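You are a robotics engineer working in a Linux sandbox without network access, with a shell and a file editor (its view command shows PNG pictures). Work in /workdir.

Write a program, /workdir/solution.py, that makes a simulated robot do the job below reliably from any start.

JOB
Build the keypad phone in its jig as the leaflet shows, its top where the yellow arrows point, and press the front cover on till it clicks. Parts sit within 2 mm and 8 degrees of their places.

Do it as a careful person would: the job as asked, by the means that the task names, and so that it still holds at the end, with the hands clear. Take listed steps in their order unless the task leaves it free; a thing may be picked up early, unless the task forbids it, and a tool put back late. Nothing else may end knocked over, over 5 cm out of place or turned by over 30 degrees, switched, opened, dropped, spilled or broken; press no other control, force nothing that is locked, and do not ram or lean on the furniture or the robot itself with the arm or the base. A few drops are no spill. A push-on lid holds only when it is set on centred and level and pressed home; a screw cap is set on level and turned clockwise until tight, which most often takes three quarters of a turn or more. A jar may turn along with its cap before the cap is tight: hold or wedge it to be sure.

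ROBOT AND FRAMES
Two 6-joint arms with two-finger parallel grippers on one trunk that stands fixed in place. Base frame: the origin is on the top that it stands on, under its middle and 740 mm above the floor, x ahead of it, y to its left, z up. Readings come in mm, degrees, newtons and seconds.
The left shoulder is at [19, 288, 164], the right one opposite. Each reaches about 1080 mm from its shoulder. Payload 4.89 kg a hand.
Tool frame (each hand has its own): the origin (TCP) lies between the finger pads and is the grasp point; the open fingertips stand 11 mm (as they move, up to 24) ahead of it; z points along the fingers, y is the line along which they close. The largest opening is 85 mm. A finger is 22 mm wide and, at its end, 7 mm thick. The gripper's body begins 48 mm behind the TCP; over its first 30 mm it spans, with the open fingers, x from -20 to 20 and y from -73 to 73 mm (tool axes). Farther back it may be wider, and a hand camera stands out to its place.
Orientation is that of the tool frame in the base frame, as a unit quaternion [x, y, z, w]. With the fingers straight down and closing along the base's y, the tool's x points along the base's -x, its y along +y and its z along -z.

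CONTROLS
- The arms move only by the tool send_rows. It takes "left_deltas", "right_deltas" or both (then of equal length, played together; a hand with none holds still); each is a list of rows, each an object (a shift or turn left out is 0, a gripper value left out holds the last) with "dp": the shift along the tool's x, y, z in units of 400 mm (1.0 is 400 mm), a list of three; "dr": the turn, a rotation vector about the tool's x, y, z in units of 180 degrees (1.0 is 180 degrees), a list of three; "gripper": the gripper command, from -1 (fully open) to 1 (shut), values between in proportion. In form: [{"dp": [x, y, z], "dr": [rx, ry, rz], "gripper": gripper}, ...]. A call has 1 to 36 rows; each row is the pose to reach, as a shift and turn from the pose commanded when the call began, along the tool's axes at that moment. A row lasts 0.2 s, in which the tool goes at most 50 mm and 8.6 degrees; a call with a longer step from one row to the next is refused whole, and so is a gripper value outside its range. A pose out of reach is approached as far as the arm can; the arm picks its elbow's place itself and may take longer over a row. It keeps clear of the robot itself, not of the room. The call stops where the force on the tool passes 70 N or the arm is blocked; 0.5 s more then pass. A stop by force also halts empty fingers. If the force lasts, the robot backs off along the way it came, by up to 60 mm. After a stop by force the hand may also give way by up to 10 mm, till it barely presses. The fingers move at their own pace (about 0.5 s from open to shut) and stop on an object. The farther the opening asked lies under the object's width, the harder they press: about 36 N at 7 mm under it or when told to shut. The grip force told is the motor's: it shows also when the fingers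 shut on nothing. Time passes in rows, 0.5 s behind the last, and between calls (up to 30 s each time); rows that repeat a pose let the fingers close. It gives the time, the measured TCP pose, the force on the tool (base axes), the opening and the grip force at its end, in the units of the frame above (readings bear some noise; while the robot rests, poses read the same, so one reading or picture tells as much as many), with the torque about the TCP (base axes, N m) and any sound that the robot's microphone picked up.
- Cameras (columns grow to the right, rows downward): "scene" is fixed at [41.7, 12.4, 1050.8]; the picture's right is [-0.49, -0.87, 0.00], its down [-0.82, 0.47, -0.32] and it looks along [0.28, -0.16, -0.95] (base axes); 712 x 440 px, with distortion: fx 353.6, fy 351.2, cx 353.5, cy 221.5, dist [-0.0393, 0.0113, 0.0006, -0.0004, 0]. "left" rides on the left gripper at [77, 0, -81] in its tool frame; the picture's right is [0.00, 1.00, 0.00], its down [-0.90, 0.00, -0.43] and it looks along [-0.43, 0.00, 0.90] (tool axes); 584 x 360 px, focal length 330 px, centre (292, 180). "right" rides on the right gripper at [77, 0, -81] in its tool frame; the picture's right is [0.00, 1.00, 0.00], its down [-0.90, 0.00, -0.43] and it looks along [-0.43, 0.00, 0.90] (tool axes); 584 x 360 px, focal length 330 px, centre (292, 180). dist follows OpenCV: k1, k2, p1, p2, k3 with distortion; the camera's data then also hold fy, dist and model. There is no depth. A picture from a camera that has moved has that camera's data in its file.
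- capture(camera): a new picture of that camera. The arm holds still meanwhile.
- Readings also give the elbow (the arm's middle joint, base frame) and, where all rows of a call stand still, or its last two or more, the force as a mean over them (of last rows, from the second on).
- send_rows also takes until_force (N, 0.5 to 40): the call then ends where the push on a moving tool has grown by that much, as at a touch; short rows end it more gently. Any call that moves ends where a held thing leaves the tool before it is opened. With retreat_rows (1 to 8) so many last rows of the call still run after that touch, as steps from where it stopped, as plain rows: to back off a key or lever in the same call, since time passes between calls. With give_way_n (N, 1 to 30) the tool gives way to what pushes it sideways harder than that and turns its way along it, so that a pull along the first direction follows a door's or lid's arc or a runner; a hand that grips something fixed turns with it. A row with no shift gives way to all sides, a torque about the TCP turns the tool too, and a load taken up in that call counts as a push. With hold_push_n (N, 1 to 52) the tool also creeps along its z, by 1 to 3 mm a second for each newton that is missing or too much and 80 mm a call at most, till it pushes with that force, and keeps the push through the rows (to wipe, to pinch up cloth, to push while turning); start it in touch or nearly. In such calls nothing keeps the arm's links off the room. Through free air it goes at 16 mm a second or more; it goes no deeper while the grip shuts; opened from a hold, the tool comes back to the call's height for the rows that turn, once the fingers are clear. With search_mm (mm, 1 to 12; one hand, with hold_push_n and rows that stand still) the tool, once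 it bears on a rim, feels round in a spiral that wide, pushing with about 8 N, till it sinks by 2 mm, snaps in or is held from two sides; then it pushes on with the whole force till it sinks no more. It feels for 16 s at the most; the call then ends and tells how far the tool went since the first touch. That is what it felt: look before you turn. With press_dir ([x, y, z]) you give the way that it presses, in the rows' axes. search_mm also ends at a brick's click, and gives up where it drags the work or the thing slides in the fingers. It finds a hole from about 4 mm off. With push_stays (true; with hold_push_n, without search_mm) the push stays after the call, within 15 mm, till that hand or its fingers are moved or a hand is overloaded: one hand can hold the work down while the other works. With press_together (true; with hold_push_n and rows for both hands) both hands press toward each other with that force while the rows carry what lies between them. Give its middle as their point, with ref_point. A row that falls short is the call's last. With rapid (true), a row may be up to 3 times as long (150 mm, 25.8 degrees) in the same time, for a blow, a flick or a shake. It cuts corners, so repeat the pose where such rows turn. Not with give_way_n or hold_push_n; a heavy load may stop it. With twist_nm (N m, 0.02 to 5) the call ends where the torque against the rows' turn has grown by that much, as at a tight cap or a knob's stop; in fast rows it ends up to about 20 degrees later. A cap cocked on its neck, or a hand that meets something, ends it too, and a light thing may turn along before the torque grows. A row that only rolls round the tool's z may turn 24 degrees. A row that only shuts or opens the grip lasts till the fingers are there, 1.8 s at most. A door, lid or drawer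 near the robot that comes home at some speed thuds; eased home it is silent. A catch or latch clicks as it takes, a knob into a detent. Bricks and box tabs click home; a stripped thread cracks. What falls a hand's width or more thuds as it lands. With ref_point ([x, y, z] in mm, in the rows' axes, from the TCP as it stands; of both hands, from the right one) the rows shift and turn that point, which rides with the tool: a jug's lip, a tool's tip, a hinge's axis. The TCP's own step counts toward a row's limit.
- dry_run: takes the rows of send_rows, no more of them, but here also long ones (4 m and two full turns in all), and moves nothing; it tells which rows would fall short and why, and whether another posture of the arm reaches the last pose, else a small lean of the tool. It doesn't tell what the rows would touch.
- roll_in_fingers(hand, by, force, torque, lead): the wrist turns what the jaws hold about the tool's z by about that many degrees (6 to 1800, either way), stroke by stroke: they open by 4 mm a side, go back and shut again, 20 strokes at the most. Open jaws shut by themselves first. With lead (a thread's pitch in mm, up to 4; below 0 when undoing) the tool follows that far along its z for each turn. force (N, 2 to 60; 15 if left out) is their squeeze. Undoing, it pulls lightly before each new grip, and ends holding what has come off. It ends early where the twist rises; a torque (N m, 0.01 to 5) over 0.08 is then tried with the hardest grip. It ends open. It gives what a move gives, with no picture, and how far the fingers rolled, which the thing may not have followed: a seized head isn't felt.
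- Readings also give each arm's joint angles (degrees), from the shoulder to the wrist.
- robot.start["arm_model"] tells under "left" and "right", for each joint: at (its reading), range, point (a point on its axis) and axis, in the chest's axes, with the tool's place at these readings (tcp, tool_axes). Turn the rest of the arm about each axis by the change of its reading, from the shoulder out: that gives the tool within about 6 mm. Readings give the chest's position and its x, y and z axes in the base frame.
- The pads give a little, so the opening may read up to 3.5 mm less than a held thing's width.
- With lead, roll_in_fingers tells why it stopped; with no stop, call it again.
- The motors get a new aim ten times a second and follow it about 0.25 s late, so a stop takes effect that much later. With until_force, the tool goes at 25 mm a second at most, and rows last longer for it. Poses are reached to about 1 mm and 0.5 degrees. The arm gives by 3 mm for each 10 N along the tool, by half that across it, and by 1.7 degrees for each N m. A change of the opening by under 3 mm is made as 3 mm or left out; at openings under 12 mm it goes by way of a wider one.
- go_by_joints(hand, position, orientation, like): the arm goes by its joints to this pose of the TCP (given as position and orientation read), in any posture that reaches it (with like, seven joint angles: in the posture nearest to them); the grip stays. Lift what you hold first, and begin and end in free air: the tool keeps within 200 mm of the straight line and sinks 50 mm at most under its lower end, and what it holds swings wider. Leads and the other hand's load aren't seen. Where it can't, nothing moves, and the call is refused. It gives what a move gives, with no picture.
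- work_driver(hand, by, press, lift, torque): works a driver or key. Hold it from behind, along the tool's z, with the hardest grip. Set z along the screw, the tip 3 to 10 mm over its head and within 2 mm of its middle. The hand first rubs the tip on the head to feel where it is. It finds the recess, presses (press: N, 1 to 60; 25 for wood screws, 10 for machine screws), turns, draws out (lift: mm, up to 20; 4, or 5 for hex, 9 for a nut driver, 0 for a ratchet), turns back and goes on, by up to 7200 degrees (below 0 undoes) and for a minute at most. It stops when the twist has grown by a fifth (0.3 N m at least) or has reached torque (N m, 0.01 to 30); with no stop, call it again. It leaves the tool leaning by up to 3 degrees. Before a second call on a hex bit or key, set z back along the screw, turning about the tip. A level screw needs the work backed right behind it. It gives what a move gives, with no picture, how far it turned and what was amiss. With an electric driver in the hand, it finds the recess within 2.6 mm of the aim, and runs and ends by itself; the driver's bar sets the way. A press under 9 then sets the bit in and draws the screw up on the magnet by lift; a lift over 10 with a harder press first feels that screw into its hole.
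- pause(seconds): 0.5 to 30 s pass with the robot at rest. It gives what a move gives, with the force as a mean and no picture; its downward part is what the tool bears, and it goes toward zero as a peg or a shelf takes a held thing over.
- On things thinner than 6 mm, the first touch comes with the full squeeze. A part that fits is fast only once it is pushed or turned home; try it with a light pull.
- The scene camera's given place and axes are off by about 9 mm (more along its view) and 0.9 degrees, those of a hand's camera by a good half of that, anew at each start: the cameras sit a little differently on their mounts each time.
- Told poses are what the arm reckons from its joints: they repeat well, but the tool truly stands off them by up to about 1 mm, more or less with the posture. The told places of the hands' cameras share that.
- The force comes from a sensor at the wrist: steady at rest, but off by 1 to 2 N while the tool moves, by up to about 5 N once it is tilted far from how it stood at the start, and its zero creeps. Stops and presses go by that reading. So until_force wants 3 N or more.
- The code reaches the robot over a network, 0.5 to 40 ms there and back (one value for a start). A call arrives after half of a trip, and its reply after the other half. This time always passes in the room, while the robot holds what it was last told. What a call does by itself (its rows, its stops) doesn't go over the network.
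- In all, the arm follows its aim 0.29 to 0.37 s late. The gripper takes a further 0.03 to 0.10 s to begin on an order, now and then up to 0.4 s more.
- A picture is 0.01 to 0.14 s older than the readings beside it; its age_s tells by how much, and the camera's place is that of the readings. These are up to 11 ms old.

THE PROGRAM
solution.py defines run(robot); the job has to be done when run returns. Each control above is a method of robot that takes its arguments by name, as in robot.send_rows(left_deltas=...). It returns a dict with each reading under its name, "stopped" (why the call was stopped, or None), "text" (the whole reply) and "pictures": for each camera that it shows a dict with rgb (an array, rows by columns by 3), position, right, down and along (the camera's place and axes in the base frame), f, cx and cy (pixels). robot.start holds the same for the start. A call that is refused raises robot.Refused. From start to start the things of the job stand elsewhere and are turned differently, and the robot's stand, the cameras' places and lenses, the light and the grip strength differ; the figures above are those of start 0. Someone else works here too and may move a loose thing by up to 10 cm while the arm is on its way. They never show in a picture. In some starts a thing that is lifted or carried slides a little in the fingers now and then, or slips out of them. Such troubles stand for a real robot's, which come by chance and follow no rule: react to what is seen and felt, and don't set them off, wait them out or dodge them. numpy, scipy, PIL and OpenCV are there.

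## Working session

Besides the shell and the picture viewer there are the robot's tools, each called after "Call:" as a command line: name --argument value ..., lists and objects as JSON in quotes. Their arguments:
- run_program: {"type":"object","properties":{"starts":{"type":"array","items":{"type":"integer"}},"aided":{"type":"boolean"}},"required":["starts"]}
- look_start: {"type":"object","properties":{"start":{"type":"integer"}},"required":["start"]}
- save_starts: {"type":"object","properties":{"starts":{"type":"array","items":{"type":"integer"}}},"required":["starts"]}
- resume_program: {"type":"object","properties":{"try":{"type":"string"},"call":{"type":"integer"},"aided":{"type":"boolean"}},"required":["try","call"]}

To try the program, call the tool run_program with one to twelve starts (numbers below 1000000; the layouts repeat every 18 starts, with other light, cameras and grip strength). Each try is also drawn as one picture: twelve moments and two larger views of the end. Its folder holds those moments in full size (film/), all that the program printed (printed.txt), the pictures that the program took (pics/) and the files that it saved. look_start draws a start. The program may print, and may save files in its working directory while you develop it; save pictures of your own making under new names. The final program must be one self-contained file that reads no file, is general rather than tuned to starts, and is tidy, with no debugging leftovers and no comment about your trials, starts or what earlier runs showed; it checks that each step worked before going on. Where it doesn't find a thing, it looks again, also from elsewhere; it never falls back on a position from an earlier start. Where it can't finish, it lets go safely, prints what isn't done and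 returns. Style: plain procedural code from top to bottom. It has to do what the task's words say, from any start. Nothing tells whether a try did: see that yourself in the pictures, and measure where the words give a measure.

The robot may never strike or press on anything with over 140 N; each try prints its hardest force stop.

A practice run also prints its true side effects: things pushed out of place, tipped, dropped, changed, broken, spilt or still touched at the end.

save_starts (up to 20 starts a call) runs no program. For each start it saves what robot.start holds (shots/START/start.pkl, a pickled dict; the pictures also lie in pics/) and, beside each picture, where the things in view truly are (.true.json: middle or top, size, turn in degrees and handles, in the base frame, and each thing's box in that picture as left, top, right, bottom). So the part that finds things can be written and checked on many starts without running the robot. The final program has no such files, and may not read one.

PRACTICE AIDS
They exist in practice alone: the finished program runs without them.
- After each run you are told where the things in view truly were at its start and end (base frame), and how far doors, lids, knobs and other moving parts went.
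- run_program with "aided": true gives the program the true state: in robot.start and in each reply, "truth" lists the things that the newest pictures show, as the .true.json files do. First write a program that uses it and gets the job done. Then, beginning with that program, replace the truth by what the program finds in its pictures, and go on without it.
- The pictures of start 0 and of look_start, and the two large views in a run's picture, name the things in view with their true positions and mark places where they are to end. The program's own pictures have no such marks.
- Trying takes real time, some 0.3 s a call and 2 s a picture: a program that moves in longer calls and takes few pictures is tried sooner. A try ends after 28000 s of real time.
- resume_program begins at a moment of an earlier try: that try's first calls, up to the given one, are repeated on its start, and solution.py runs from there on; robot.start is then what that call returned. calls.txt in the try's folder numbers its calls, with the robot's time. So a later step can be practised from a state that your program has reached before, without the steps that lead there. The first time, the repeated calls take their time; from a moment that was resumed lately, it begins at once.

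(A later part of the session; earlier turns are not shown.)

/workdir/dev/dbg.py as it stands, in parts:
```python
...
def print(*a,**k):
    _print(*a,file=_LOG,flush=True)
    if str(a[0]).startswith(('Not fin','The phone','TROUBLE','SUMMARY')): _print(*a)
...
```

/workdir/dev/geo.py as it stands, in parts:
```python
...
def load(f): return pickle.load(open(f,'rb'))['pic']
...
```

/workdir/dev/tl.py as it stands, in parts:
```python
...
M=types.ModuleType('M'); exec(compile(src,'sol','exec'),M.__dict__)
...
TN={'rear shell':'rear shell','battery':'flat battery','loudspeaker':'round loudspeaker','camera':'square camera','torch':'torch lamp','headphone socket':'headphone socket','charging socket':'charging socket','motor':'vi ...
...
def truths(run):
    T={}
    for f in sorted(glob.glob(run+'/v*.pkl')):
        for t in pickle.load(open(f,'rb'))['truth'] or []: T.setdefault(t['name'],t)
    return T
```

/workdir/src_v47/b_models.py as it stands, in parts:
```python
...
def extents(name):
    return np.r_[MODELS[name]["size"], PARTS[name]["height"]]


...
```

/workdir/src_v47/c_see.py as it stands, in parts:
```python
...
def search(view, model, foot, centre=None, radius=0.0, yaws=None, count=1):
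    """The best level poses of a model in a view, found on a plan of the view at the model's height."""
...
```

```bash
cd /workdir && python3 dev/st.py 'runs/062*' | cut -c1-220 | head -40; grep -n -- "-------\|MEND" runs/062_start91/log.txt
```

```text
062_start117 OK | battery: G-15) aside G | loudspeaker: G45) aside G | charging socket: u1 G aside G | display: G DROP u1 around G aside G | front cover: G c1.45 c1.45 c1.45 DROP c-0.05
062_start84 OK | earpiece: G u1 around | front cover: G c1.25 c1.55 DROP c1.45 DROP c0.35
062_start85 OK | loudspeaker: G h1.17 h1.07 h-0.33 | front cover: G c1.05 c1.05 DROP c-0.05
062_start86 OK | battery: G DROP u1 around G aside G | charging socket: u1 G h1.77 h1.57 h-0.23 | display: G DROP u1 around G NOPICK G aside G | call key strip: G15) aside G | keypad: u1 survey survey around around aroun
062_start87 OK | rear shell: G DROP G | charging socket: u1 G DROP u1 around G | main board: G DROP h4.01 h0.41 | front cover: G c1.05 c1.05 DROP c0.15
062_start88 OK | charging socket: u1 G | main board: G DROP G DROP G | call key strip: G30) aside G | front cover: G c1.45 c1.25 c0.15
062_start89 OK | call key strip: G aside G | front cover: G c1.55 c1.55 c1.65 c0.45
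062_start90 OK | camera: G DROP u1 around G | front cover: G c1.45 c1.45 c1.25 DROP c0.05
062_start91 FAIL Not finished: the call key strip could not be seated. Still to be f | call key strip: G DROP u1 around survey CHG u4 T0.40b T0.54b T0.37s T0.38b survey u2 around u1 around u2 around around survey CHG u4 
062_start92 OK | charging socket: u1 G | motor: G DROP u2 around survey u1 CHG u4 T0.94b T0.35s T0.58b T0.27s G aside u1 T0.92b TIP u1 T0.91f TIP G | main board: G DROP G aside G | front cover: G c1.45 c1.55 c1.45 DROP c
062_start93 OK | headphone socket: G DROP u2 around survey u3 CHG u4 T0.76s T0.40s T0.49b T0.32b G15) aside u1 T0.87s TIP u1 T0.90b TIP u1 T0.87s TIP G | earpiece: G h0.87 h0.87 h1.07 h0.67 h1.07 G NOPICK | front cover: 
062_start99 OK | rear shell: G DROP G | battery: G-15) aside G | loudspeaker: G45) aside G | main board: G DROP G aside G | display: G aside G | call key strip: G aside G | front cover: G c1.35 c1.15 DROP c1.15 DROP c0.3
5:[112] ----------- rear shell
25:[165] ----------- battery
45:[224] ----------- loudspeaker
65:[279] ----------- camera
85:[332] ----------- torch
105:[390] ----------- headphone socket
125:[445] ----------- charging socket
145:[499] ----------- motor
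165:[556] ----------- main board
185:[618] ----------- display
206:[689] ----------- earpiece
226:[750] ----------- call key strip
```

View /workdir/runs/062_start91/film.png

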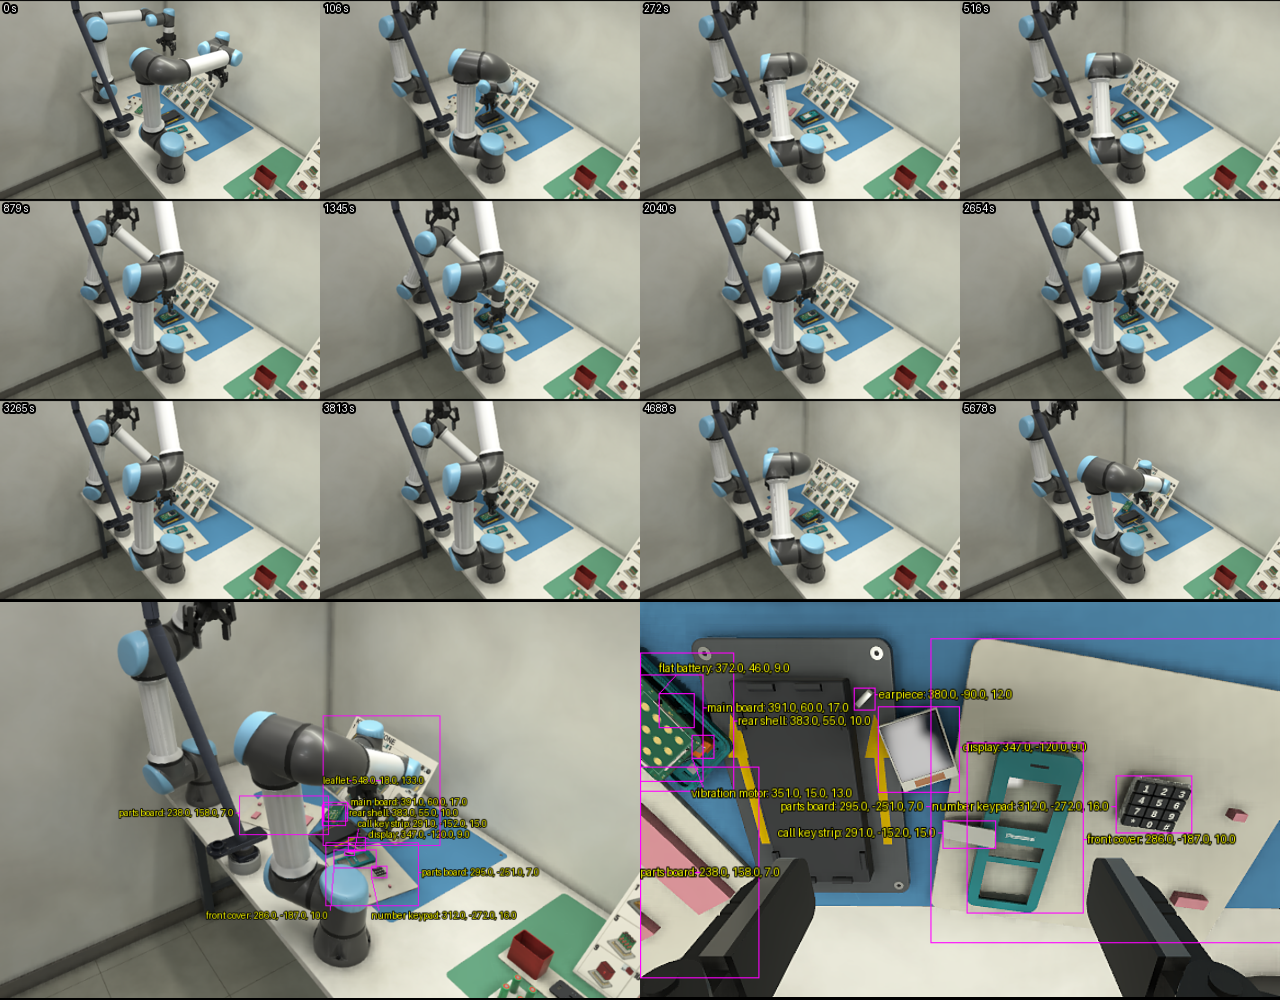

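```bash
cd /workdir && sed -n 226,330p runs/062_start91/log.txt | grep -v best_fit | cut -c1-215
```

```text
[750] ----------- call key strip
[753 v164] look_at_support <0.32 0.50 29.30 | -0.6 t0.0> 
[759 v165] examine call key strip guess <225.93 -322.42 10.56 | -9.2 t0.0> -> <227.57 -320.93 12.53 | -9.6 t0.0>  TRUE [228.0, -321.0, 16.0] -9 t0 z[13.0, 19.0]
[771 v167] overview 4 
[774 v171] reach_for (0, 0) 
[777 v171] feel_top call key strip 0.55 F [0.0, 1.5, 0.8] TRUE [228.0, -321.0, 16.0] -9 t0 z[13.0, 19.0] 
      refine: hand-frame shift [-0.64 -0.27] yaw 0.2 q 0.69
[785 v172] lower err [-0.31 -0.25  0.23] yaw 0.38 F [0.0, 0.6, -0.4] 
[785 v172] straddle 0 over 0.2 
[787 v172] grasp True 34.7 
[787 v171] pick <2.35 0.00 -26.21 | 0.0 t0.0> opening 34.7 f 18.7  TRUE [228.0, -322.0, 16.0] -9 t1 z[13.0, 20.0]
      ! call 790 {'stopped': 'stopped in row 12 (left hand): the held thing left the tool; the commanded '} ([306.1 -66.4  70.4]) [[0.0, 1.3, -0.8]]
[797 v173] examine call key strip guess <308.50 -66.50 30.40 | -2.4 t0.0> -> None  TRUE [293.0, -155.0, 16.0] 174 t152 z[4.0, 28.0]
[807 v175] look_around None  TRUE [293.0, -155.0, 16.0] 174 t152 z[4.0, 28.0]
[825 v178] survey ('left', 6) 
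[837 v184] overview 4 
[837 v184] changed_places [[285.0, -148.0, 9.0], [307.0, -22.0, 21.0], [298.0, -173.0, 3.0], [294.0, -119.0, 36.0]] TRUE [293.0, -155.0, 16.0] 174 t152 z[4.0, 28.0]  TRUE [293.0, -155.0, 16.0] 174 t152 z[4.0, 28.0]
[844 v188] examine call key strip guess <284.93 -147.98 5.75 | -9.6 t0.0> -> None  TRUE [293.0, -155.0, 16.0] 174 t152 z[4.0, 28.0]
[852 v190] examine call key strip guess <307.43 -21.98 17.75 | -9.6 t0.0> -> None  TRUE [293.0, -155.0, 16.0] 174 t152 z[4.0, 28.0]
[860 v192] examine call key strip guess <298.43 -173.48 -0.25 | -9.6 t0.0> -> None  TRUE [293.0, -155.0, 16.0] 174 t152 z[4.0, 28.0]
[868 v194] examine call key strip guess <293.93 -119.48 32.75 | -9.6 t0.0> -> None  TRUE [293.0, -155.0, 16.0] 174 t152 z[4.0, 28.0]
[881 v196] examine_toppled [ 284.93 -147.98    8.9 ] -> (0.40, call key strip on its back, <288.79 -149.81 -1.66 | 167.3 t19.0>)  TRUE [293.0, -155.0, 16.0] 174 t152 z[4.0, 28.0]
[894 v200] examine_toppled [307.43 -21.98  20.9 ] -> (0.54, call key strip on its back, <314.63 -18.66 9.87 | 46.8 t11.8>)  TRUE [293.0, -155.0, 16.0] 174 t152 z[4.0, 28.0]
[907 v204] examine_toppled [ 298.43 -173.48    2.9 ] -> (0.37, call key strip on its side, <299.12 -174.18 10.44 | 36.2 t23.3>)  TRUE [293.0, -155.0, 16.0] 174 t152 z[4.0, 28.0]
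[920 v208] examine_toppled [ 293.93 -119.48   35.9 ] -> (0.38, call key strip on its back, <298.86 -107.49 52.60 | -21.4 t10.6>)  TRUE [293.0, -155.0, 16.0] 174 t152 z[4.0, 28.0]
[943 v212] survey ('right', 6) 
[959 v221] examine call key strip guess <396.70 -11.74 3.41 | 162.8 t0.0> -> None  TRUE [293.0, -155.0, 16.0] 174 t152 z[4.0, 28.0]
[970 v223] examine call key strip guess <375.69 -19.16 24.81 | 169.9 t0.0> -> None  TRUE [293.0, -155.0, 16.0] 174 t152 z[4.0, 28.0]
[970 v218] look_around None  TRUE [293.0, -155.0, 16.0] 174 t152 z[4.0, 28.0]
[986 v229] examine call key strip guess <269.09 -18.72 24.74 | -171.1 t0.0> -> None  TRUE [293.0, -155.0, 16.0] 174 t152 z[4.0, 28.0]
[986 v226] look_around None  TRUE [293.0, -155.0, 16.0] 174 t152 z[4.0, 28.0]
[1003 v234] examine call key strip guess <237.34 -55.02 3.22 | -91.4 t0.0> -> None  TRUE [293.0, -155.0, 16.0] 174 t152 z[4.0, 28.0]
[1011 v236] examine call key strip guess <256.88 -62.94 25.37 | -93.4 t0.0> -> None  TRUE [293.0, -155.0, 16.0] 174 t152 z[4.0, 28.0]
[1011 v231] look_around None  TRUE [293.0, -155.0, 16.0] 174 t152 z[4.0, 28.0]
[1024 v238] look_around None  TRUE [293.0, -155.0, 16.0] 174 t152 z[4.0, 28.0]
[1042 v241] survey ('left', 6) 
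[1054 v247] overview 4 
[1054 v247] changed_places [[285.0, -149.0, 18.0], [316.0, -22.0, 21.0], [297.0, -176.0, 3.0], [313.0, -152.0, 3.0]] TRUE [293.0, -155.0, 16.0] 174 t152 z[4.0, 28.0]  TRUE [293.0, -155.0, 16.0] 174 t152 z[4.0, 28.0]
[1061 v251] examine call key strip guess <284.93 -149.48 14.75 | -9.6 t0.0> -> None  TRUE [293.0, -155.0, 16.0] 174 t152 z[4.0, 28.0]
[1069 v253] examine call key strip guess <316.43 -21.98 17.75 | -9.6 t0.0> -> None  TRUE [293.0, -155.0, 16.0] 174 t152 z[4.0, 28.0]
[1077 v255] examine call key strip guess <296.93 -176.48 -0.25 | -9.6 t0.0> -> None  TRUE [293.0, -155.0, 16.0] 174 t152 z[4.0, 28.0]
[1085 v257] examine call key strip guess <313.43 -152.48 -0.25 | -9.6 t0.0> -> None  TRUE [293.0, -155.0, 16.0] 174 t152 z[4.0, 28.0]
[1098 v259] examine_toppled [ 284.93 -149.48   17.9 ] -> (0.40, call key strip on its back, <294.34 -154.14 5.20 | 175.5 t5.9>)  TRUE [293.0, -155.0, 16.0] 174 t152 z[4.0, 28.0]
[1111 v263] examine_toppled [316.43 -21.98  20.9 ] -> (0.55, call key strip on its front, <325.04 -13.63 0.84 | -90.1 t7.7>)  TRUE [293.0, -155.0, 16.0] 174 t152 z[4.0, 28.0]
[1124 v267] examine_toppled [ 296.93 -176.48    2.9 ] -> (0.43, call key strip on its back, <298.21 -188.58 11.13 | -8.6 t6.8>)  TRUE [293.0, -155.0, 16.0] 174 t152 z[4.0, 28.0]
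[1137 v271] examine_toppled [ 313.43 -152.48    2.9 ] -> (0.38, call key strip on its front, <317.09 -160.55 9.25 | 79.5 t2.4>)  TRUE [293.0, -155.0, 16.0] 174 t152 z[4.0, 28.0]
[1140 v275] reach_for (360, 15) 
[1143 v275] feel_top call key strip on its front -1.19 F [-0.9, 0.6, 0.1] TRUE [293.0, -155.0, 16.0] 174 t152 z[4.0, 28.0] 
[1150 v275] lower err [-0.25  0.4   6.33] yaw -0.04 F [-0.6, 1.3, 0.3] 
[1162 v275] lower err [-0.45  0.22  6.36] yaw -0.04 F [-0.1, 1.2, 1.5] 
[1169 v275] lower err [ 0.04 -0.35  6.78] yaw -0.04 F [-0.7, 0.7, 0.2] 
[1169 v275] straddle None over 6.5 
[1169 v275] pick None opening 39.2 f 0.4 
[1169 v275] turn_over <325.04 -13.63 0.84 | -90.1 t7.7> 
[1176 v275] examine call key strip guess <325.04 -13.63 0.84 | -90.1 t7.7> -> None  TRUE [293.0, -155.0, 16.0] 174 t152 z[4.0, 28.0]
[1190 v277] examine_toppled [324.89 -13.04   5.3 ] -> (0.58, call key strip on its back, <324.70 -14.22 2.47 | 90.0 t0.3>)  TRUE [293.0, -155.0, 16.0] 174 t152 z[4.0, 28.0]
[1194 v281] reach_for (0, -30) 
[1198 v281] feel_top call key strip on its back 5.64 F [-1.5, 1.3, -0.1] TRUE [293.0, -155.0, 16.0] 174 t152 z[4.0, 28.0] 
[1201 v281] lower err [ 1.27  1.35 10.25] yaw -0.85 F [-1.9, 2.5, 1.1] 
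[1204 v281] lower err [-0.03  0.15  7.56] yaw -0.56 F [-1.2, 1.1, 1.0] 
[1207 v281] lower err [ 1.96  1.55 14.24] yaw -0.42 F [-1.1, 0.8, 1.8] 
[1207 v281] straddle None over 14.3 
[1207 v281] pick None opening 38.9 f 0.0 
[1207 v281] turn_over <324.70 -14.22 2.47 | 90.0 t0.3> 
[1214 v281] examine call key strip guess <324.70 -14.22 2.47 | 90.0 t0.3> -> None  TRUE [293.0, -155.0, 16.0] 174 t152 z[4.0, 28.0]
[1227 v283] examine_toppled [324.71 -14.21   5.62] -> (0.57, call key strip on its front, <325.43 -14.12 0.07 | -90.1 t8.7>)  TRUE [293.0, -155.0, 16.0] 174 t152 z[4.0, 28.0]
[1230 v287] reach_for (360, 45) 
[1234 v287] feel_top call key strip on its front 5.82 F [-2.4, 1.5, 1.7] TRUE [293.0, -155.0, 16.0] 174 t152 z[4.0, 28.0] 
[1237 v287] lower err [ 1.16  1.06 13.11] yaw -1.20 F [-0.8, 1.2, 1.3] 
[1240 v287] lower err [ 0.56  0.49 11.17] yaw -0.63 F [-1.5, 1.2, 1.5] 
[1243 v287] lower err [ 1.57  1.63 15.34] yaw -0.92 F [-1.6, 0.8, 0.9] 
[1243 v287] straddle None over 15.7 
[1243 v287] pick None opening 39.2 f 0.3 
[1243 v287] turn_over <325.43 -14.12 0.07 | -90.1 t8.7> 
[1250 v287] examine call key strip guess <325.43 -14.12 0.07 | -90.1 t8.7> -> None  TRUE [293.0, -155.0, 16.0] 174 t152 z[4.0, 28.0]
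[1264 v289] examine_toppled [325.28 -13.46   4.52] -> (0.56, call key strip on its back, <325.11 -14.17 1.49 | 89.8 t0.7>)  TRUE [293.0, -155.0, 16.0] 174 t152 z[4.0, 28.0]
[1268 v293] reach_for (0, -15) 
[1271 v293] feel_top call key strip on its back 0.95 F [-1.2, 0.9, 0.2] TRUE [293.0, -155.0, 16.0] 174 t152 z[4.0, 28.0] 
[1281 v293] lower err [ 0.01 -0.06  3.98] yaw 0.27 F [-1.7, 1.5, 0.8] 
[1289 v293] lower err [0.31 0.04 4.2 ] yaw -0.06 F [-1.1, 1.0, -1.0] 
[1294 v293] lower err [ 0.92  1.24 11.51] yaw -0.90 F [-0.5, 1.1, -0.1] 
[1294 v293] straddle None over 11.5 
[1294 v293] pick None opening 38.9 f 0.1 
[1297 v293] drag turn 0 F [-0.6, 0.3, 0.6] <325.30 -14.70 54.40 | 88.9 t0.2> TRUE [293.0, -155.0, 16.0] 174 t152 z[4.0, 28.0] 
[1297 v293] turn_over <325.11 -14.17 1.49 | 89.8 t0.7> 
[1304 v293] examine call key strip guess <325.11 -14.17 1.49 | 89.8 t0.7> -> None  TRUE [293.0, -155.0, 16.0] 174 t152 z[4.0, 28.0]
[1317 v295] examine_toppled [325.14 -14.19   4.64] -> (0.56, call key strip on its front, <323.84 -12.63 0.98 | 91.8 t2.3>)  TRUE [293.0, -155.0, 16.0] 174 t152 z[4.0, 28.0]
[1320 v299] reach_for (180, 60) 
[1324 v299] feel_top call key strip on its front 12.79 F [-3.4, 1.1, 3.6] TRUE [293.0, -155.0, 16.0] 174 t152 z[4.0, 28.0] 
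[1329 v299] lower err [ 1.18  2.17 16.9 ] yaw -0.93 F [-2.9, 1.3, 2.9] 
[1332 v299] lower err [ 1.4   1.47 18.42] yaw -1.11 F [-2.7, 0.9, 3.1] 
[1335 v299] lower err [ 2.22  1.07 20.25] yaw -1.09 F [-2.8, 1.4, 3.1] 
[1335 v299] straddle None over 20.3 
[1335 v299] pick None opening 38.9 f 0.0 
[1335 v299] turn_over <323.84 -12.63 0.98 | 91.8 t2.3> 
[1343 v299] examine call key strip guess <323.84 -12.63 0.98 | 91.8 t2.3> -> None  TRUE [293.0, -155.0, 16.0] 174 t152 z[4.0, 28.0]
[1356 v301] examine_toppled [323.96 -12.5    5.48] -> (0.54, call key strip on its front, <325.81 -18.58 3.41 | -64.6 t1.9>)  TRUE [293.0, -155.0, 16.0] 174 t152 z[4.0, 28.0]
[1373 v308] examine call key strip guess <388.48 -68.74 25.08 | 73.7 t0.0> -> None  TRUE [293.0, -155.0, 16.0] 174 t152 z[4.0, 28.0]
[1381 v310] examine call key strip guess <396.53 -90.22 4.91 | 87.7 t0.0> -> None  TRUE [293.0, -155.0, 16.0] 174 t152 z[4.0, 28.0]
[1388 v312] examine call key strip guess <389.32 -44.46 25.77 | 73.7 t0.0> -> None  TRUE [293.0, -155.0, 16.0] 174 t152 z[4.0, 28.0]
[1388 v305] look_around None  TRUE [293.0, -155.0, 16.0] 174 t152 z[4.0, 28.0]
[1406 v314] survey ('left', 6) 
[1418 v320] overview 4 
[1418 v320] changed_places [[340.0, -70.0, 30.0], [352.0, -31.0, 33.0], [285.0, -148.0, 6.0], [286.0, -34.0, 3.0]] TRUE [293.0, -155.0, 16.0] 174 t152 z[4.0, 28.0]  TRUE [293.0, -155.0, 16.0] 174 t152 z[4.0, 28.0]
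```

```bash
cd /workdir/dev && cat tl.py | head -60; cat t40.py; cat t45.py | head -60
```

```text
# offline helpers
import sys,glob,pickle,time,types
import numpy as np, cv2
np.set_printoptions(precision=2,suppress=True,linewidth=170)
src=''.join(open(f).read() for f in sorted(glob.glob('/workdir/src/[a-y]_*.py')))
M=types.ModuleType('M'); exec(compile(src,'sol','exec'),M.__dict__)
def oldview(f,hand):
    d=pickle.load(open(f,'rb')); r=d['r']
    return M.make_view(hand,d['pic'],r[hand+'_position'],r[hand+'_opening'])
def draw(view,items,sc=2,boxes=(),crop=None):
    im=cv2.resize(np.clip(view['rgb'],0,255).astype(np.uint8)[:,:,::-1],None,fx=sc,fy=sc,interpolation=cv2.INTER_CUBIC).copy()
    cs,_=cv2.findContours(cv2.resize(view['free'],None,fx=sc,fy=sc,interpolation=cv2.INTER_NEAREST),cv2.RETR_LIST,cv2.CHAIN_APPROX_NONE)
    cv2.drawContours(im,cs,-1,(255,0,255),1)
    for model,pose in items:
        e=M.find_edges(view,model,pose,1.5)
        px=(M.project(view,M.transform(pose,model['points']))+.5)*sc-.5
        for p,s,f,o in zip(px,e['seen'],e['found'],e['offset']):
            if s and abs(p).max()<1e4: cv2.circle(im,tuple(np.round(p).astype(int).tolist()),1,(0,255,0) if f and abs(o)<1 else (0,0,255),-1)
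    if crop is not None:
        c=((M.project(view,crop[0])+.5)*sc).astype(int); w=crop[1]
        im=cv2.getRectSubPix(im,(w,w),(float(c[0]),float(c[1])))
    return im[::-1,::-1].copy()
def grid(ims,cols):
    ims=list(ims)
    while len(ims)%cols: ims.append(ims[0]*0)
    return np.vstack([np.hstack(ims[i:i+cols]) for i in range(0,len(ims),cols)])
def ps(T): return np.r_[T[:3,3],M.yaw_of(T),M.tilt_of(T)]
TN={'rear shell':'rear shell','battery':'flat battery','loudspeaker':'round loudspeaker','camera':'square camera','torch':'torch lamp','headphone socket':'headphone socket','charging socket':'charging socket','motor':'vibration motor','main board':'main board','display':'display','earpiece':'earpiece','call key strip':'call key strip','keypad':'number keypad','front cover':'front cover'}
def loadview(f,mount=None):
    d=pickle.load(open(f,'rb')); h=d['hand']; r=d['r']
    if mount is not None: M.mounts[h]=mount
    elif d['mount'] is not None: M.mounts[h]=d['mount']
    else: M.mounts.pop(h,None)
    v=M.make_view(h,d['pic'],r[h+'_position'],r[h+'_opening']); v['truth']=d['truth']; v['r']=r
    return v
def truths(run):
    T={}
    for f in sorted(glob.glob(run+'/v*.pkl')):
        for t in pickle.load(open(f,'rb'))['truth'] or []: T.setdefault(t['name'],t)
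    return T
# t40.py size cols RUN:vNNN:truthname ... crops
from tl import *
ims=[]
for a in sys.argv[3:]:
    run,n,name=a.split(':'); f=glob.glob(f'/workdir/runs/{run}/v{int(n):03d}_*.pkl')[0]
    v=loadview(f); t=[t for t in v['truth'] if name in t['name']]
    c=np.array(t[0]['centre']) if t else M.footprint(v,20).mean(0).tolist()+[20]
    im=draw(v,[],sc=3,crop=(np.array(c),int(sys.argv[1]))); cv2.putText(im,a[4:],(2,12),0,0.45,(0,255,255),1); ims.append(im)
cv2.imwrite('/tmp/a.png',grid(ims,int(sys.argv[2])))
# block-fit cases from logs; t45.py variant
from tl import *
import re,os
def cases():
    for run in sorted(glob.glob('/workdir/runs/04[56]_*')+glob.glob('/workdir/runs/051_*')+glob.glob('/workdir/runs/05[3-9]_*')):
        if not os.path.exists(run+'/log.txt'): continue
        name=None; seen=set()
        for l in open(run+'/log.txt'):
            if '-----------' in l: name=l.split('----------- ')[1].strip()
            m=re.match(r'\[\d+ v(\d+)\] examine_toppled \[(.*?)\] -> \((\S+), (.*?) on its (\w+)',l)
            if not m: continue
            n=int(m[1]); fs=[]
            for k in range(n,n+4): fs+=glob.glob(f'{run}/v{k:03d}_examine_toppled*')
            mid=np.array(m[2].split(),float); key=(m[4],*np.round(mid/6))
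            if key in seen: continue
            seen.add(key)
            yield run,n,fs,m[4],mid,float(m[3])
if __name__=='__main__':
    exec(open(sys.argv[1]).read())
    C=list(cases()); part=int(sys.argv[2]); out=[]
    for run,n,fs,name,mid,old in C[part::2]:
        views=[loadview(f) for f in fs]
        t=[t for v in views for t in v['truth'] if t['name']==TN[name]]
        t=t[0] if t else None
        real=t is not None and np.linalg.norm(np.array(t['centre'][:2])-mid[:2])<22
        t0=time.time(); s,p=fit(views,name,mid)
        err=np.linalg.norm(p[:3,3]-t['centre']) if real else -1
        print(run.split('/')[-1],n,name,'real' if real else 'junk','old %.2f new %.2f err %.1f'%(old,s,err),(mid-t['centre']).round(0) if real else '','%.1fs'%(time.time()-t0),flush=True)
```

```bash
cd /workdir && python3 - <<'E'
import pickle,glob,cv2,numpy as np
def v(n): return pickle.load(open(glob.glob(f'runs/062_start91/v{n:03d}_*.pkl')[0],'rb'))['pic']['rgb']
rows=[np.hstack([v(a),v(b)]) for a,b in ((168,185),(169,186),(196,197))]
cv2.imwrite('/tmp/a.png',np.vstack(rows)[...,::-1])
E
```

```text
(no output)
```

View /tmp/a.png

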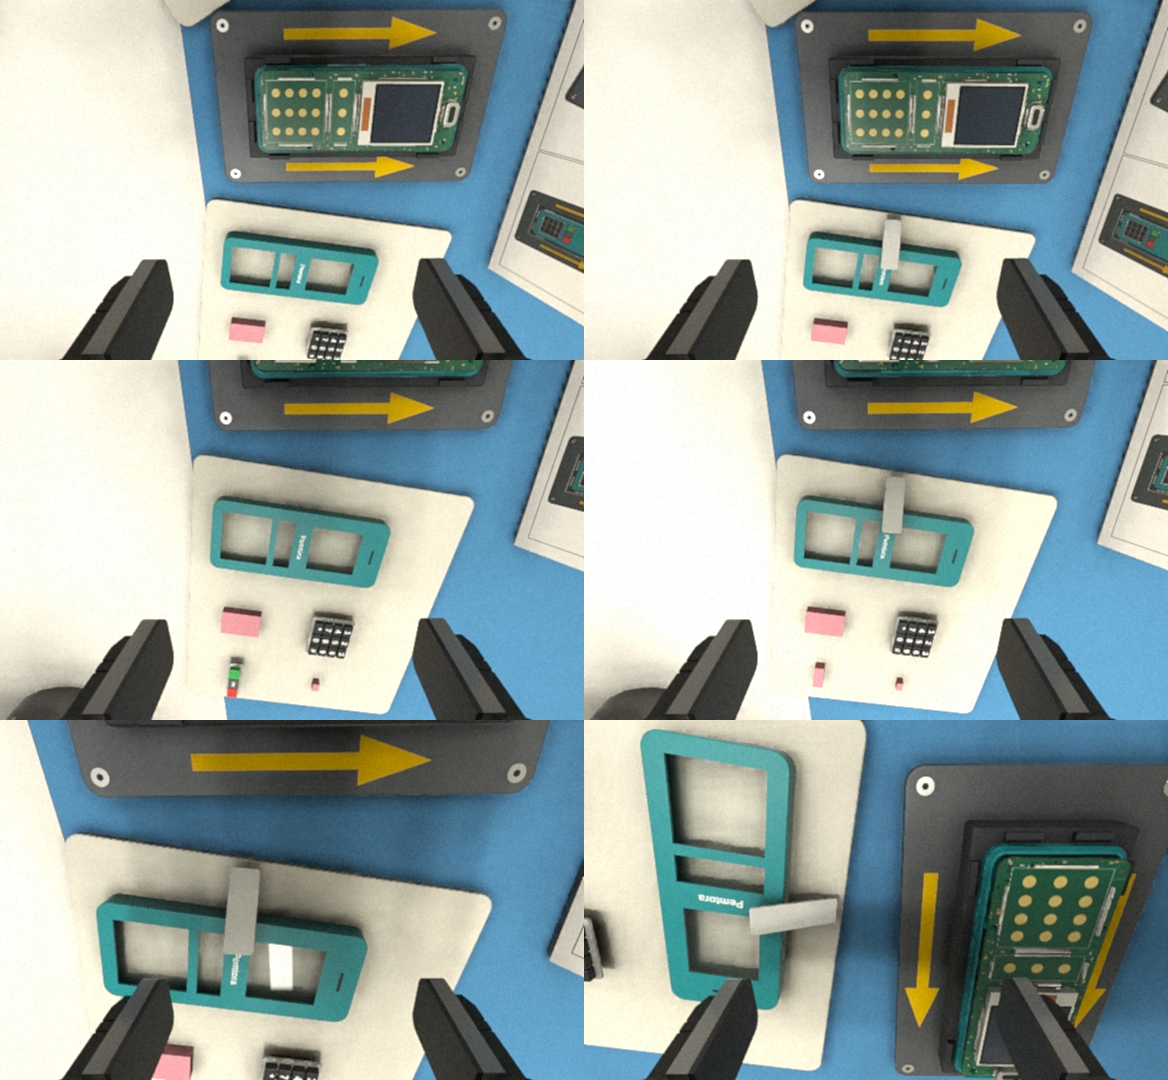

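```bash
cd /workdir && python3 - <<'E'
import pickle,glob,cv2,numpy as np
last={}
for f in sorted(glob.glob('runs/062_start91/v*.pkl'),key=lambda f:int(f.split('/v')[1].split('_')[0]))[160:]:
    d=pickle.load(open(f,'rb'))
    for t in d['truth'] or []:
        if t['name'] in('rear shell','main board','display','call key strip','earpiece'):
            k=(tuple(t['centre']),t['yaw'],t['tilt'])
            if t['name'] not in last or np.abs(np.r_[k[0],k[1],k[2]]-last[t['name']]).max()>1.5:
                print(f.split('/')[-1],t['name'],k,t['size'] if t['name'] not in last else ''); last[t['name']]=np.r_[k[0],k[1],k[2]]
E
grep -n "call 79[01]" runs/062_start91/log.txt; sed -n 786,793p runs/062_start91/calls.txt
```

```text
v160_fit_part-earpiece.pkl rear shell ((322.0, -50.0, 28.0), -90.0, 0) [54.0, 126.0, 11.0]
v160_fit_part-earpiece.pkl main board ((322.0, -50.0, 31.0), -91.0, 0) [49.0, 120.0, 3.0]
v160_fit_part-earpiece.pkl earpiece ((302.0, -333.0, 15.0), -100.0, 1) [14.0, 7.0, 4.0]
v160_fit_part-earpiece.pkl call key strip ((228.0, -321.0, 16.0), -99.0, 0) [38.0, 13.0, 6.0]
v161_fit_part-earpiece.pkl display ((345.0, -50.0, 32.0), -91.0, 0) [38.0, 46.0, 4.0]
v161_fit_part-earpiece.pkl earpiece ((379.0, -49.0, 47.0), -92.0, 1) 
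v162_examine-earpiece.pkl earpiece ((377.0, -50.0, 32.0), -91.0, 0) 
v173_examine-call_key_strip.pkl call key strip ((294.0, -156.0, 16.0), 83.0, 151) 
v293_examine-call_key_strip.pkl earpiece ((375.0, -50.0, 32.0), -90.0, 0) 
v299_examine-call_key_strip.pkl earpiece ((377.0, -51.0, 32.0), -91.0, 0) 
v471_examine-call_key_strip.pkl earpiece ((375.0, -51.0, 32.0), -90.0, 0) 
v483_examine-call_key_strip.pkl earpiece ((377.0, -51.0, 32.0), -91.0, 0) 
v489_examine-call_key_strip.pkl earpiece ((375.0, -50.0, 32.0), -90.0, 0) 
v495_examine-call_key_strip.pkl earpiece ((377.0, -51.0, 32.0), -90.0, 0) 
v514_examine-call_key_strip.pkl earpiece ((375.0, -51.0, 32.0), -90.0, 0) 
v546_examine-call_key_strip.pkl earpiece ((377.0, -51.0, 32.0), -91.0, 0) 
v552_examine-call_key_strip.pkl earpiece ((375.0, -51.0, 32.0), -90.0, 0) 
v564_examine-call_key_strip.pkl earpiece ((377.0, -51.0, 32.0), -91.0, 0) 
v582_examine-call_key_strip.pkl earpiece ((375.0, -51.0, 32.0), -89.0, 0) 
v600_examine-call_key_strip.pkl earpiece ((377.0, -51.0, 32.0), -91.0, 0) 
v637_examine-call_key_strip.pkl rear shell ((354.0, -38.0, 30.0), -115.0, 2) 
v637_examine-call_key_strip.pkl main board ((351.0, -42.0, 46.0), -114.0, 35) 
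v637_examine-call_key_strip.pkl display ((346.0, -118.0, 9.0), -71.0, 5) 
v637_examine-call_key_strip.pkl earpiece ((380.0, -90.0, 12.0), 133.0, 90) 
v638_examine-call_key_strip.pkl rear shell ((347.0, -49.0, 29.0), -95.0, 2) 
v638_examine-call_key_strip.pkl main board ((348.0, -49.0, 35.0), -95.0, 1) 
v684_examine-call_key_strip.pkl rear shell ((344.0, -48.0, 30.0), -80.0, 2) 
v684_examine-call_key_strip.pkl main board ((344.0, -49.0, 36.0), -78.0, 1) 
v684_examine-call_key_strip.pkl display ((350.0, -120.0, 9.0), -73.0, 5) 
v699_overview.pkl call key strip ((292.0, -154.0, 15.0), 87.0, 154) 
v787_examine-call_key_strip.pkl rear shell ((377.0, -45.0, 31.0), -81.0, 3) 
v787_examine-call_key_strip.pkl main board ((360.0, -53.0, 69.0), -83.0, 46) 
v788_examine-call_key_strip.pkl rear shell ((341.0, 8.0, 21.0), -44.0, 15) 
v788_examine-call_key_strip.pkl main board ((330.0, 3.0, 65.0), -46.0, 38) 
v796_survey.pkl rear shell ((383.0, 55.0, 10.0), -51.0, 4) 
v796_survey.pkl main board ((391.0, 60.0, 17.0), -54.0, 5) 
v937_examine-call_key_strip.pkl display ((347.0, -120.0, 9.0), -73.0, 5) 
v937_examine-call_key_strip.pkl call key strip ((291.0, -152.0, 15.0), 93.0, 156) 
238:      ! call 790 {'stopped': 'stopped in row 12 (left hand): the held thing left the tool; the commanded '} ([306.1 -66.4  70.4]) [[0.0, 1.3, -0.8]]
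786 859.6 s send_rows
787 861.7 s send_rows
788 861.7 s capture
789 862.9 s send_rows
790 865.8 s send_rows
791 865.8 s dry_run
792 867.7 s send_rows
793 867.7 s capture
```

```bash
cd /workdir/dev && python3 - <<'E'
from tl import *
T=truths('/workdir/runs/062_start84')
for n in M.ORDER: print(n,T[TN[n]]['size'],M.extents(n),T[TN[n]]['foot_top_z'])
E
cat drop3.py; cd ..; grep -h "examine_toppled" runs/0[4-6]*/log.txt | python3 -c "
import sys,re,collections
c=collections.Counter()
for l in sys.stdin:
    m=re.search(r'-> \((\S+), (.*?) on its (\w+), <(\S+) (\S+) .*TRUE \[(\S+), (\S+), (\S+)\] \S+ t(\d+)',l)
    if m and abs(float(m[4])-float(m[6]))<8 and abs(float(m[5])-float(m[7]))<8: c[(m[2],round(int(m[9])/45)*45)]+=1
for k in sorted(c): print(k,c[k])
"
```

```text
rear shell [54.0, 126.0, 11.0] [126.   54.    4.8] [13.0, 24.0]
battery [34.0, 50.0, 5.0] [50. 34.  5.] [13.0, 18.0]
loudspeaker [18.0, 18.0, 5.0] [18.36 18.36  5.  ] [13.0, 18.0]
camera [10.0, 10.0, 5.0] [10. 10.  5.] [13.0, 18.0]
torch [12.0, 9.0, 5.0] [ 9. 12.  5.] [13.0, 18.0]
headphone socket [8.0, 14.0, 5.0] [14.  8.  5.] [13.0, 18.0]
charging socket [11.0, 9.0, 5.0] [ 9. 11.  5.] [13.0, 18.0]
motor [15.0, 7.0, 5.0] [ 7. 15.  5.] [13.0, 18.0]
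main board [49.0, 120.0, 3.0] [120.   49.    2.6] [13.0, 16.0]
display [38.0, 46.0, 4.0] [46.  38.   3.4] [13.0, 17.0]
earpiece [14.0, 7.0, 4.0] [ 7.  14.   3.3] [13.0, 17.0]
call key strip [38.0, 13.0, 6.0] [ 9.  34.4  6.3] [13.0, 19.0]
keypad [38.0, 35.0, 6.0] [30.6 34.4  6.3] [13.0, 19.0]
front cover [54.0, 126.0, 10.0] [126.   54.   10.3] [5.0, 16.0]

# drop every small part once near the end of its carry
_carry=carry; _DROPPED=set()
SKIP=('rear shell','main board','front cover')
def carry(robot,hand,name,held,target):
    if name in _DROPPED or name not in ORDER or name in SKIP or np.abs(target-seat_of(hand,name)).max()>1e-6: return _carry(robot,hand,name,held,target)
    _DROPPED.add(name)
    rng=np.random.default_rng(int(abs(hand_pose(hand)[0,3])*1000))
    above = at_height(target, seat_of(hand, name)[2, 3] + 14) @ np.linalg.inv(held)
    rise(robot,hand,above[2,3],pace=12); a=hand_pose(hand); way=line(hand,a,above,2); p=way[-1-int(rng.uniform(2,20))]
    lean=rng.uniform(0,50) if extents(name).max()<30 or 'strip' in name else rng.uniform(0,12)
    p=nudge(p,[0,0,0,0,lean,0])
    if near_leaflet(p,40) or not reachable(robot,hand,p): p=nudge(p,[0,0,0,0,-lean,0]); lean=0
    p=shifted(p,*((way[-1]@held)[:3,3]*[0,0,1]-(p@held)[:3,3]*[0,0,1]+[0,0,1.5]))
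    move(robot,hand,p,hold=1); w=readings[hand+'_opening']; set_jaws(robot,hand,w+10); take_view(robot,hand)
    print('      DROPPED lean %.0f'%lean,_tr(name)); move(robot,hand,shifted(nudge(p,[0,0,0,0,-lean,0]),z=5))
    return False
('battery', 180) 2
('call key strip', 45) 1
('call key strip', 135) 5
('camera', 90) 15
('camera', 180) 23
('charging socket', 90) 2
('display', 180) 2
('earpiece', 90) 7
('earpiece', 135) 1
('earpiece', 180) 4
('headphone socket', 90) 7
('headphone socket', 180) 8
('keypad', 45) 2
('keypad', 180) 12
('loudspeaker', 45) 2
('loudspeaker', 90) 11
('loudspeaker', 135) 9
('loudspeaker', 180) 19
('motor', 90) 1
('motor', 180) 6
('torch', 90) 8
('torch', 180) 5
```

```bash
cd /workdir && grep -H "examine_toppled" runs/0[4-6]*/log.txt | grep -E "(keypad|display|battery|strip) on" | python3 -c "
import sys,re
for l in sys.stdin:
    m=re.search(r'runs/(\S+)/log.txt:\[\d+ v(\d+)\].*-> \((\S+), (.*?) on its (\w+), <(\S+) (\S+) (\S+) \| (\S+) t(\S+)>.*TRUE \[(\S+), (\S+), (\S+)\] (\S+) t(\d+)',l)
    if m and abs(float(m[6])-float(m[11]))<8 and abs(float(m[7])-float(m[12]))<8: print(*m.groups())
"; python3 dev/st.py 'runs/062_start86' 1 | cut -c1-900
```

```text
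046_start55 405 0.64 keypad back 279.35 -115.07 6.94 -98.0 10.4 279.0 -120.0 10.0 172 174
046_start55 419 0.59 keypad back 263.03 65.15 13.45 -98.4 1.2 263.0 62.0 16.0 171 180
051_start54 416 0.87 display back 333.36 -172.32 5.59 88.9 13.8 333.0 -173.0 6.0 179 167
051_start54 439 0.85 display back 260.91 46.95 13.89 -91.1 0.7 261.0 47.0 15.0 178 180
051_start60 85 0.85 battery back 284.39 -39.93 7.32 -83.6 7.3 284.0 -39.0 10.0 -173 173
051_start60 99 0.84 battery back 192.44 9.07 12.71 95.3 0.6 192.0 9.0 16.0 -174 180
051_start60 676 0.65 keypad side 286.52 -132.81 12.22 -75.1 10.1 287.0 -136.0 24.0 5 49
051_start60 695 0.67 keypad front 287.51 -129.56 5.27 96.4 5.1 287.0 -136.0 24.0 5 49
051_start65 476 0.62 keypad back 283.41 -61.99 6.61 -91.7 19.1 283.0 -67.0 8.0 177 163
051_start65 494 0.60 keypad back 263.98 168.37 13.52 87.6 0.5 264.0 165.0 16.0 177 180
051_start70 423 0.60 call key strip side 302.12 -135.01 11.64 -108.3 24.7 299.0 -134.0 25.0 0 51
062_start86 282 0.56 keypad back 257.74 -363.76 5.31 110.9 1.7 259.0 -367.0 8.0 21 180
062_start86 290 0.37 keypad side 251.01 -369.93 -19.51 -159.3 21.9 259.0 -367.0 8.0 21 180
062_start86 300 0.64 keypad back 257.73 -363.86 5.21 110.8 2.3 259.0 -367.0 8.0 21 180
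062_start86 306 0.64 keypad back 254.82 -360.82 5.03 111.7 1.4 256.0 -364.0 8.0 21 180
062_start86 312 0.61 keypad back 255.01 -360.99 5.44 -68.2 1.4 256.0 -364.0 8.0 21 180
062_start86 342 0.48 keypad back 262.46 -333.61 4.30 129.8 2.0 260.0 -331.0 8.0 40 180
062_start86 354 0.56 keypad back 257.46 -327.47 5.11 -49.6 4.5 260.0 -331.0 8.0 40 180
062_start86 360 0.62 keypad back 191.23 69.26 13.79 39.9 0.5 188.0 67.0 16.0 -50 180
062_start91 196 0.40 call key strip back 288.79 -149.81 -1.66 167.3 19.0 293.0 -155.0 16.0 174 152
062_start91 259 0.40 call key strip back 294.34 -154.14 5.20 175.5 5.9 293.0 -155.0 16.0 174 152
062_start91 340 0.40 call key strip back 289.61 -147.78 -3.98 -12.0 31.6 293.0 -155.0 16.0 174 152
062_start91 404 0.42 call key strip back 294.90 -148.93 -3.36 -6.3 31.1 293.0 -155.0 16.0 174 152
062_start91 447 0.41 call key strip back 293.17 -148.54 -3.24 177.4 31.1 293.0 -155.0 16.0 174 152
062_start86 OK | battery: G DROP u1 around G aside G | charging socket: u1 G h1.77 h1.57 h-0.23 | display: G DROP u1 around G NOPICK G aside G | call key strip: G15) aside G | keypad: u1 survey survey around around around survey survey around around around survey CHG u4 T0.56b T0.32b T0.37s Tnone G NOPICK u1 T0.64b G NOPICK u1 T0.64b G-30) NOPICK u1 T0.61b G30) NOPICK DRAG u1 T0.32f around survey CHG u4 T0.48b T0.40f T0.31f T0.56b G45) aside u1 T0.62b TIP G | front cover: G c1.35 c1.45 DROP c0.15
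rear shell        pickz -0.11/0.00 q0.85 seatz -0.35 [-0.3 -0.3] slide 0.00 ncc 0.98 err mean [-0.15  0.19 -0.3  -0.17] max [0.15 0.19 0.3  0.17]
battery           pickz +0.24/0.13 q0.90 seatz -0.18 [-0.2 -0.2] slide 0.00 ncc 0.99 err mean [ 0.08 -0.1   0.16 -0.43] max [0.08 0.1  0.16 0.43]
loudspeaker       pickz -0.15/0.00 q0.97 seatz -0.13 [-0.1 -0.1] slide 0.00 ncc 1.00 err mean [ 0.24 -0.38  0.09 -0.26] max [0.24 0.38 0.09 0.26]
camera            pickz -0.71/0.00 q0.79 seatz -0.23 [-0.2 -0.2] slide 0.00 ncc 0.95 err mean [ 0.05 -0.21  0.55 -0.42] max [0.05 0.21 0.55 0.42]
torch             pickz -0.51/0.00 q0.82 seatz -0.33 [-0.3 -0.3] slide 0.00 ncc 0.86 err mean [ 0.4  -0.11  0.63  0.03] max [0.4  0.11 0.63 0.03]
headphone socket  pickz -0.15/0.00 q0.85 seatz -0.13 [-0.1 -0.1] slide 0.00 ncc 0.94 err mean [-0.48  0.13 -0.19 -1.53] max [0.48 0.13 0.19 1.53]
charging socket   pickz +0.42/0.00 q0.91 seatz +1.77 [+1.8 +1.8] slide 0.00 ncc 0.99 err mean [ 0.61  0.46 -0.19  1.25] max [0.61 0.46 0.19 1.25]
motor             pickz -0.01/0.00 q0.90 seatz -0.13 [-0.1 -0.1] slide 0.00 ncc 0.98 err mean [-0.63  0.42 -0.52  0.18] max [0.63 0.42 0.52 0.18]
main board        pickz -0.30/0.00 q0.78 seatz -0.19 [-0.2 -0.2] slide 0.00 ncc 0.96 err mean [ 0.31  0.37 -0.07 -0.49] max [0.31 0.37 0.07 0.49]
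display           pickz +0.10/0.08 q0.72 seatz -0.10 [-0.1 -0.1] slide 0.00 ncc 0.96 err mean [ 0.02 -0.43 -0.2  -0.29] max [0.02 0.43 0.2  0.29]
earpiece          pickz +1.01/0.00 q0.88 seatz -0.33 [-0.3 -0.3] slide 0.00 ncc 0.99 err mean [ 0.52  0.03 -0.08  0.88] max [0.52 0.03 0.08 0.88]
call key strip    pickz -0.02/0.41 q0.80 seatz -0.21 [-0.2 -0.2] slide 0.00 ncc 0.95 err mean [-0.2   0.1   0.49  0.06] max [0.2  0.1  0.49 0.06]
keypad            pickz +0.04/0.00 q0.67 seatz -0.21 [-0.2 -0.2] slide 0.00 ncc 0.94 err mean [-0.13  0.1   0.48 -0.07] max [0.13 0.1  0.48 0.07]
front cover       pickz +0.37/0.00 q0.87 seatz +1.35 [+1.4 +1.4] slide 0.00 ncc 0.92 err mean [ 0.72 -0.24  1.11  0.03] max [0.72 0.24 1.11 0.03]
```

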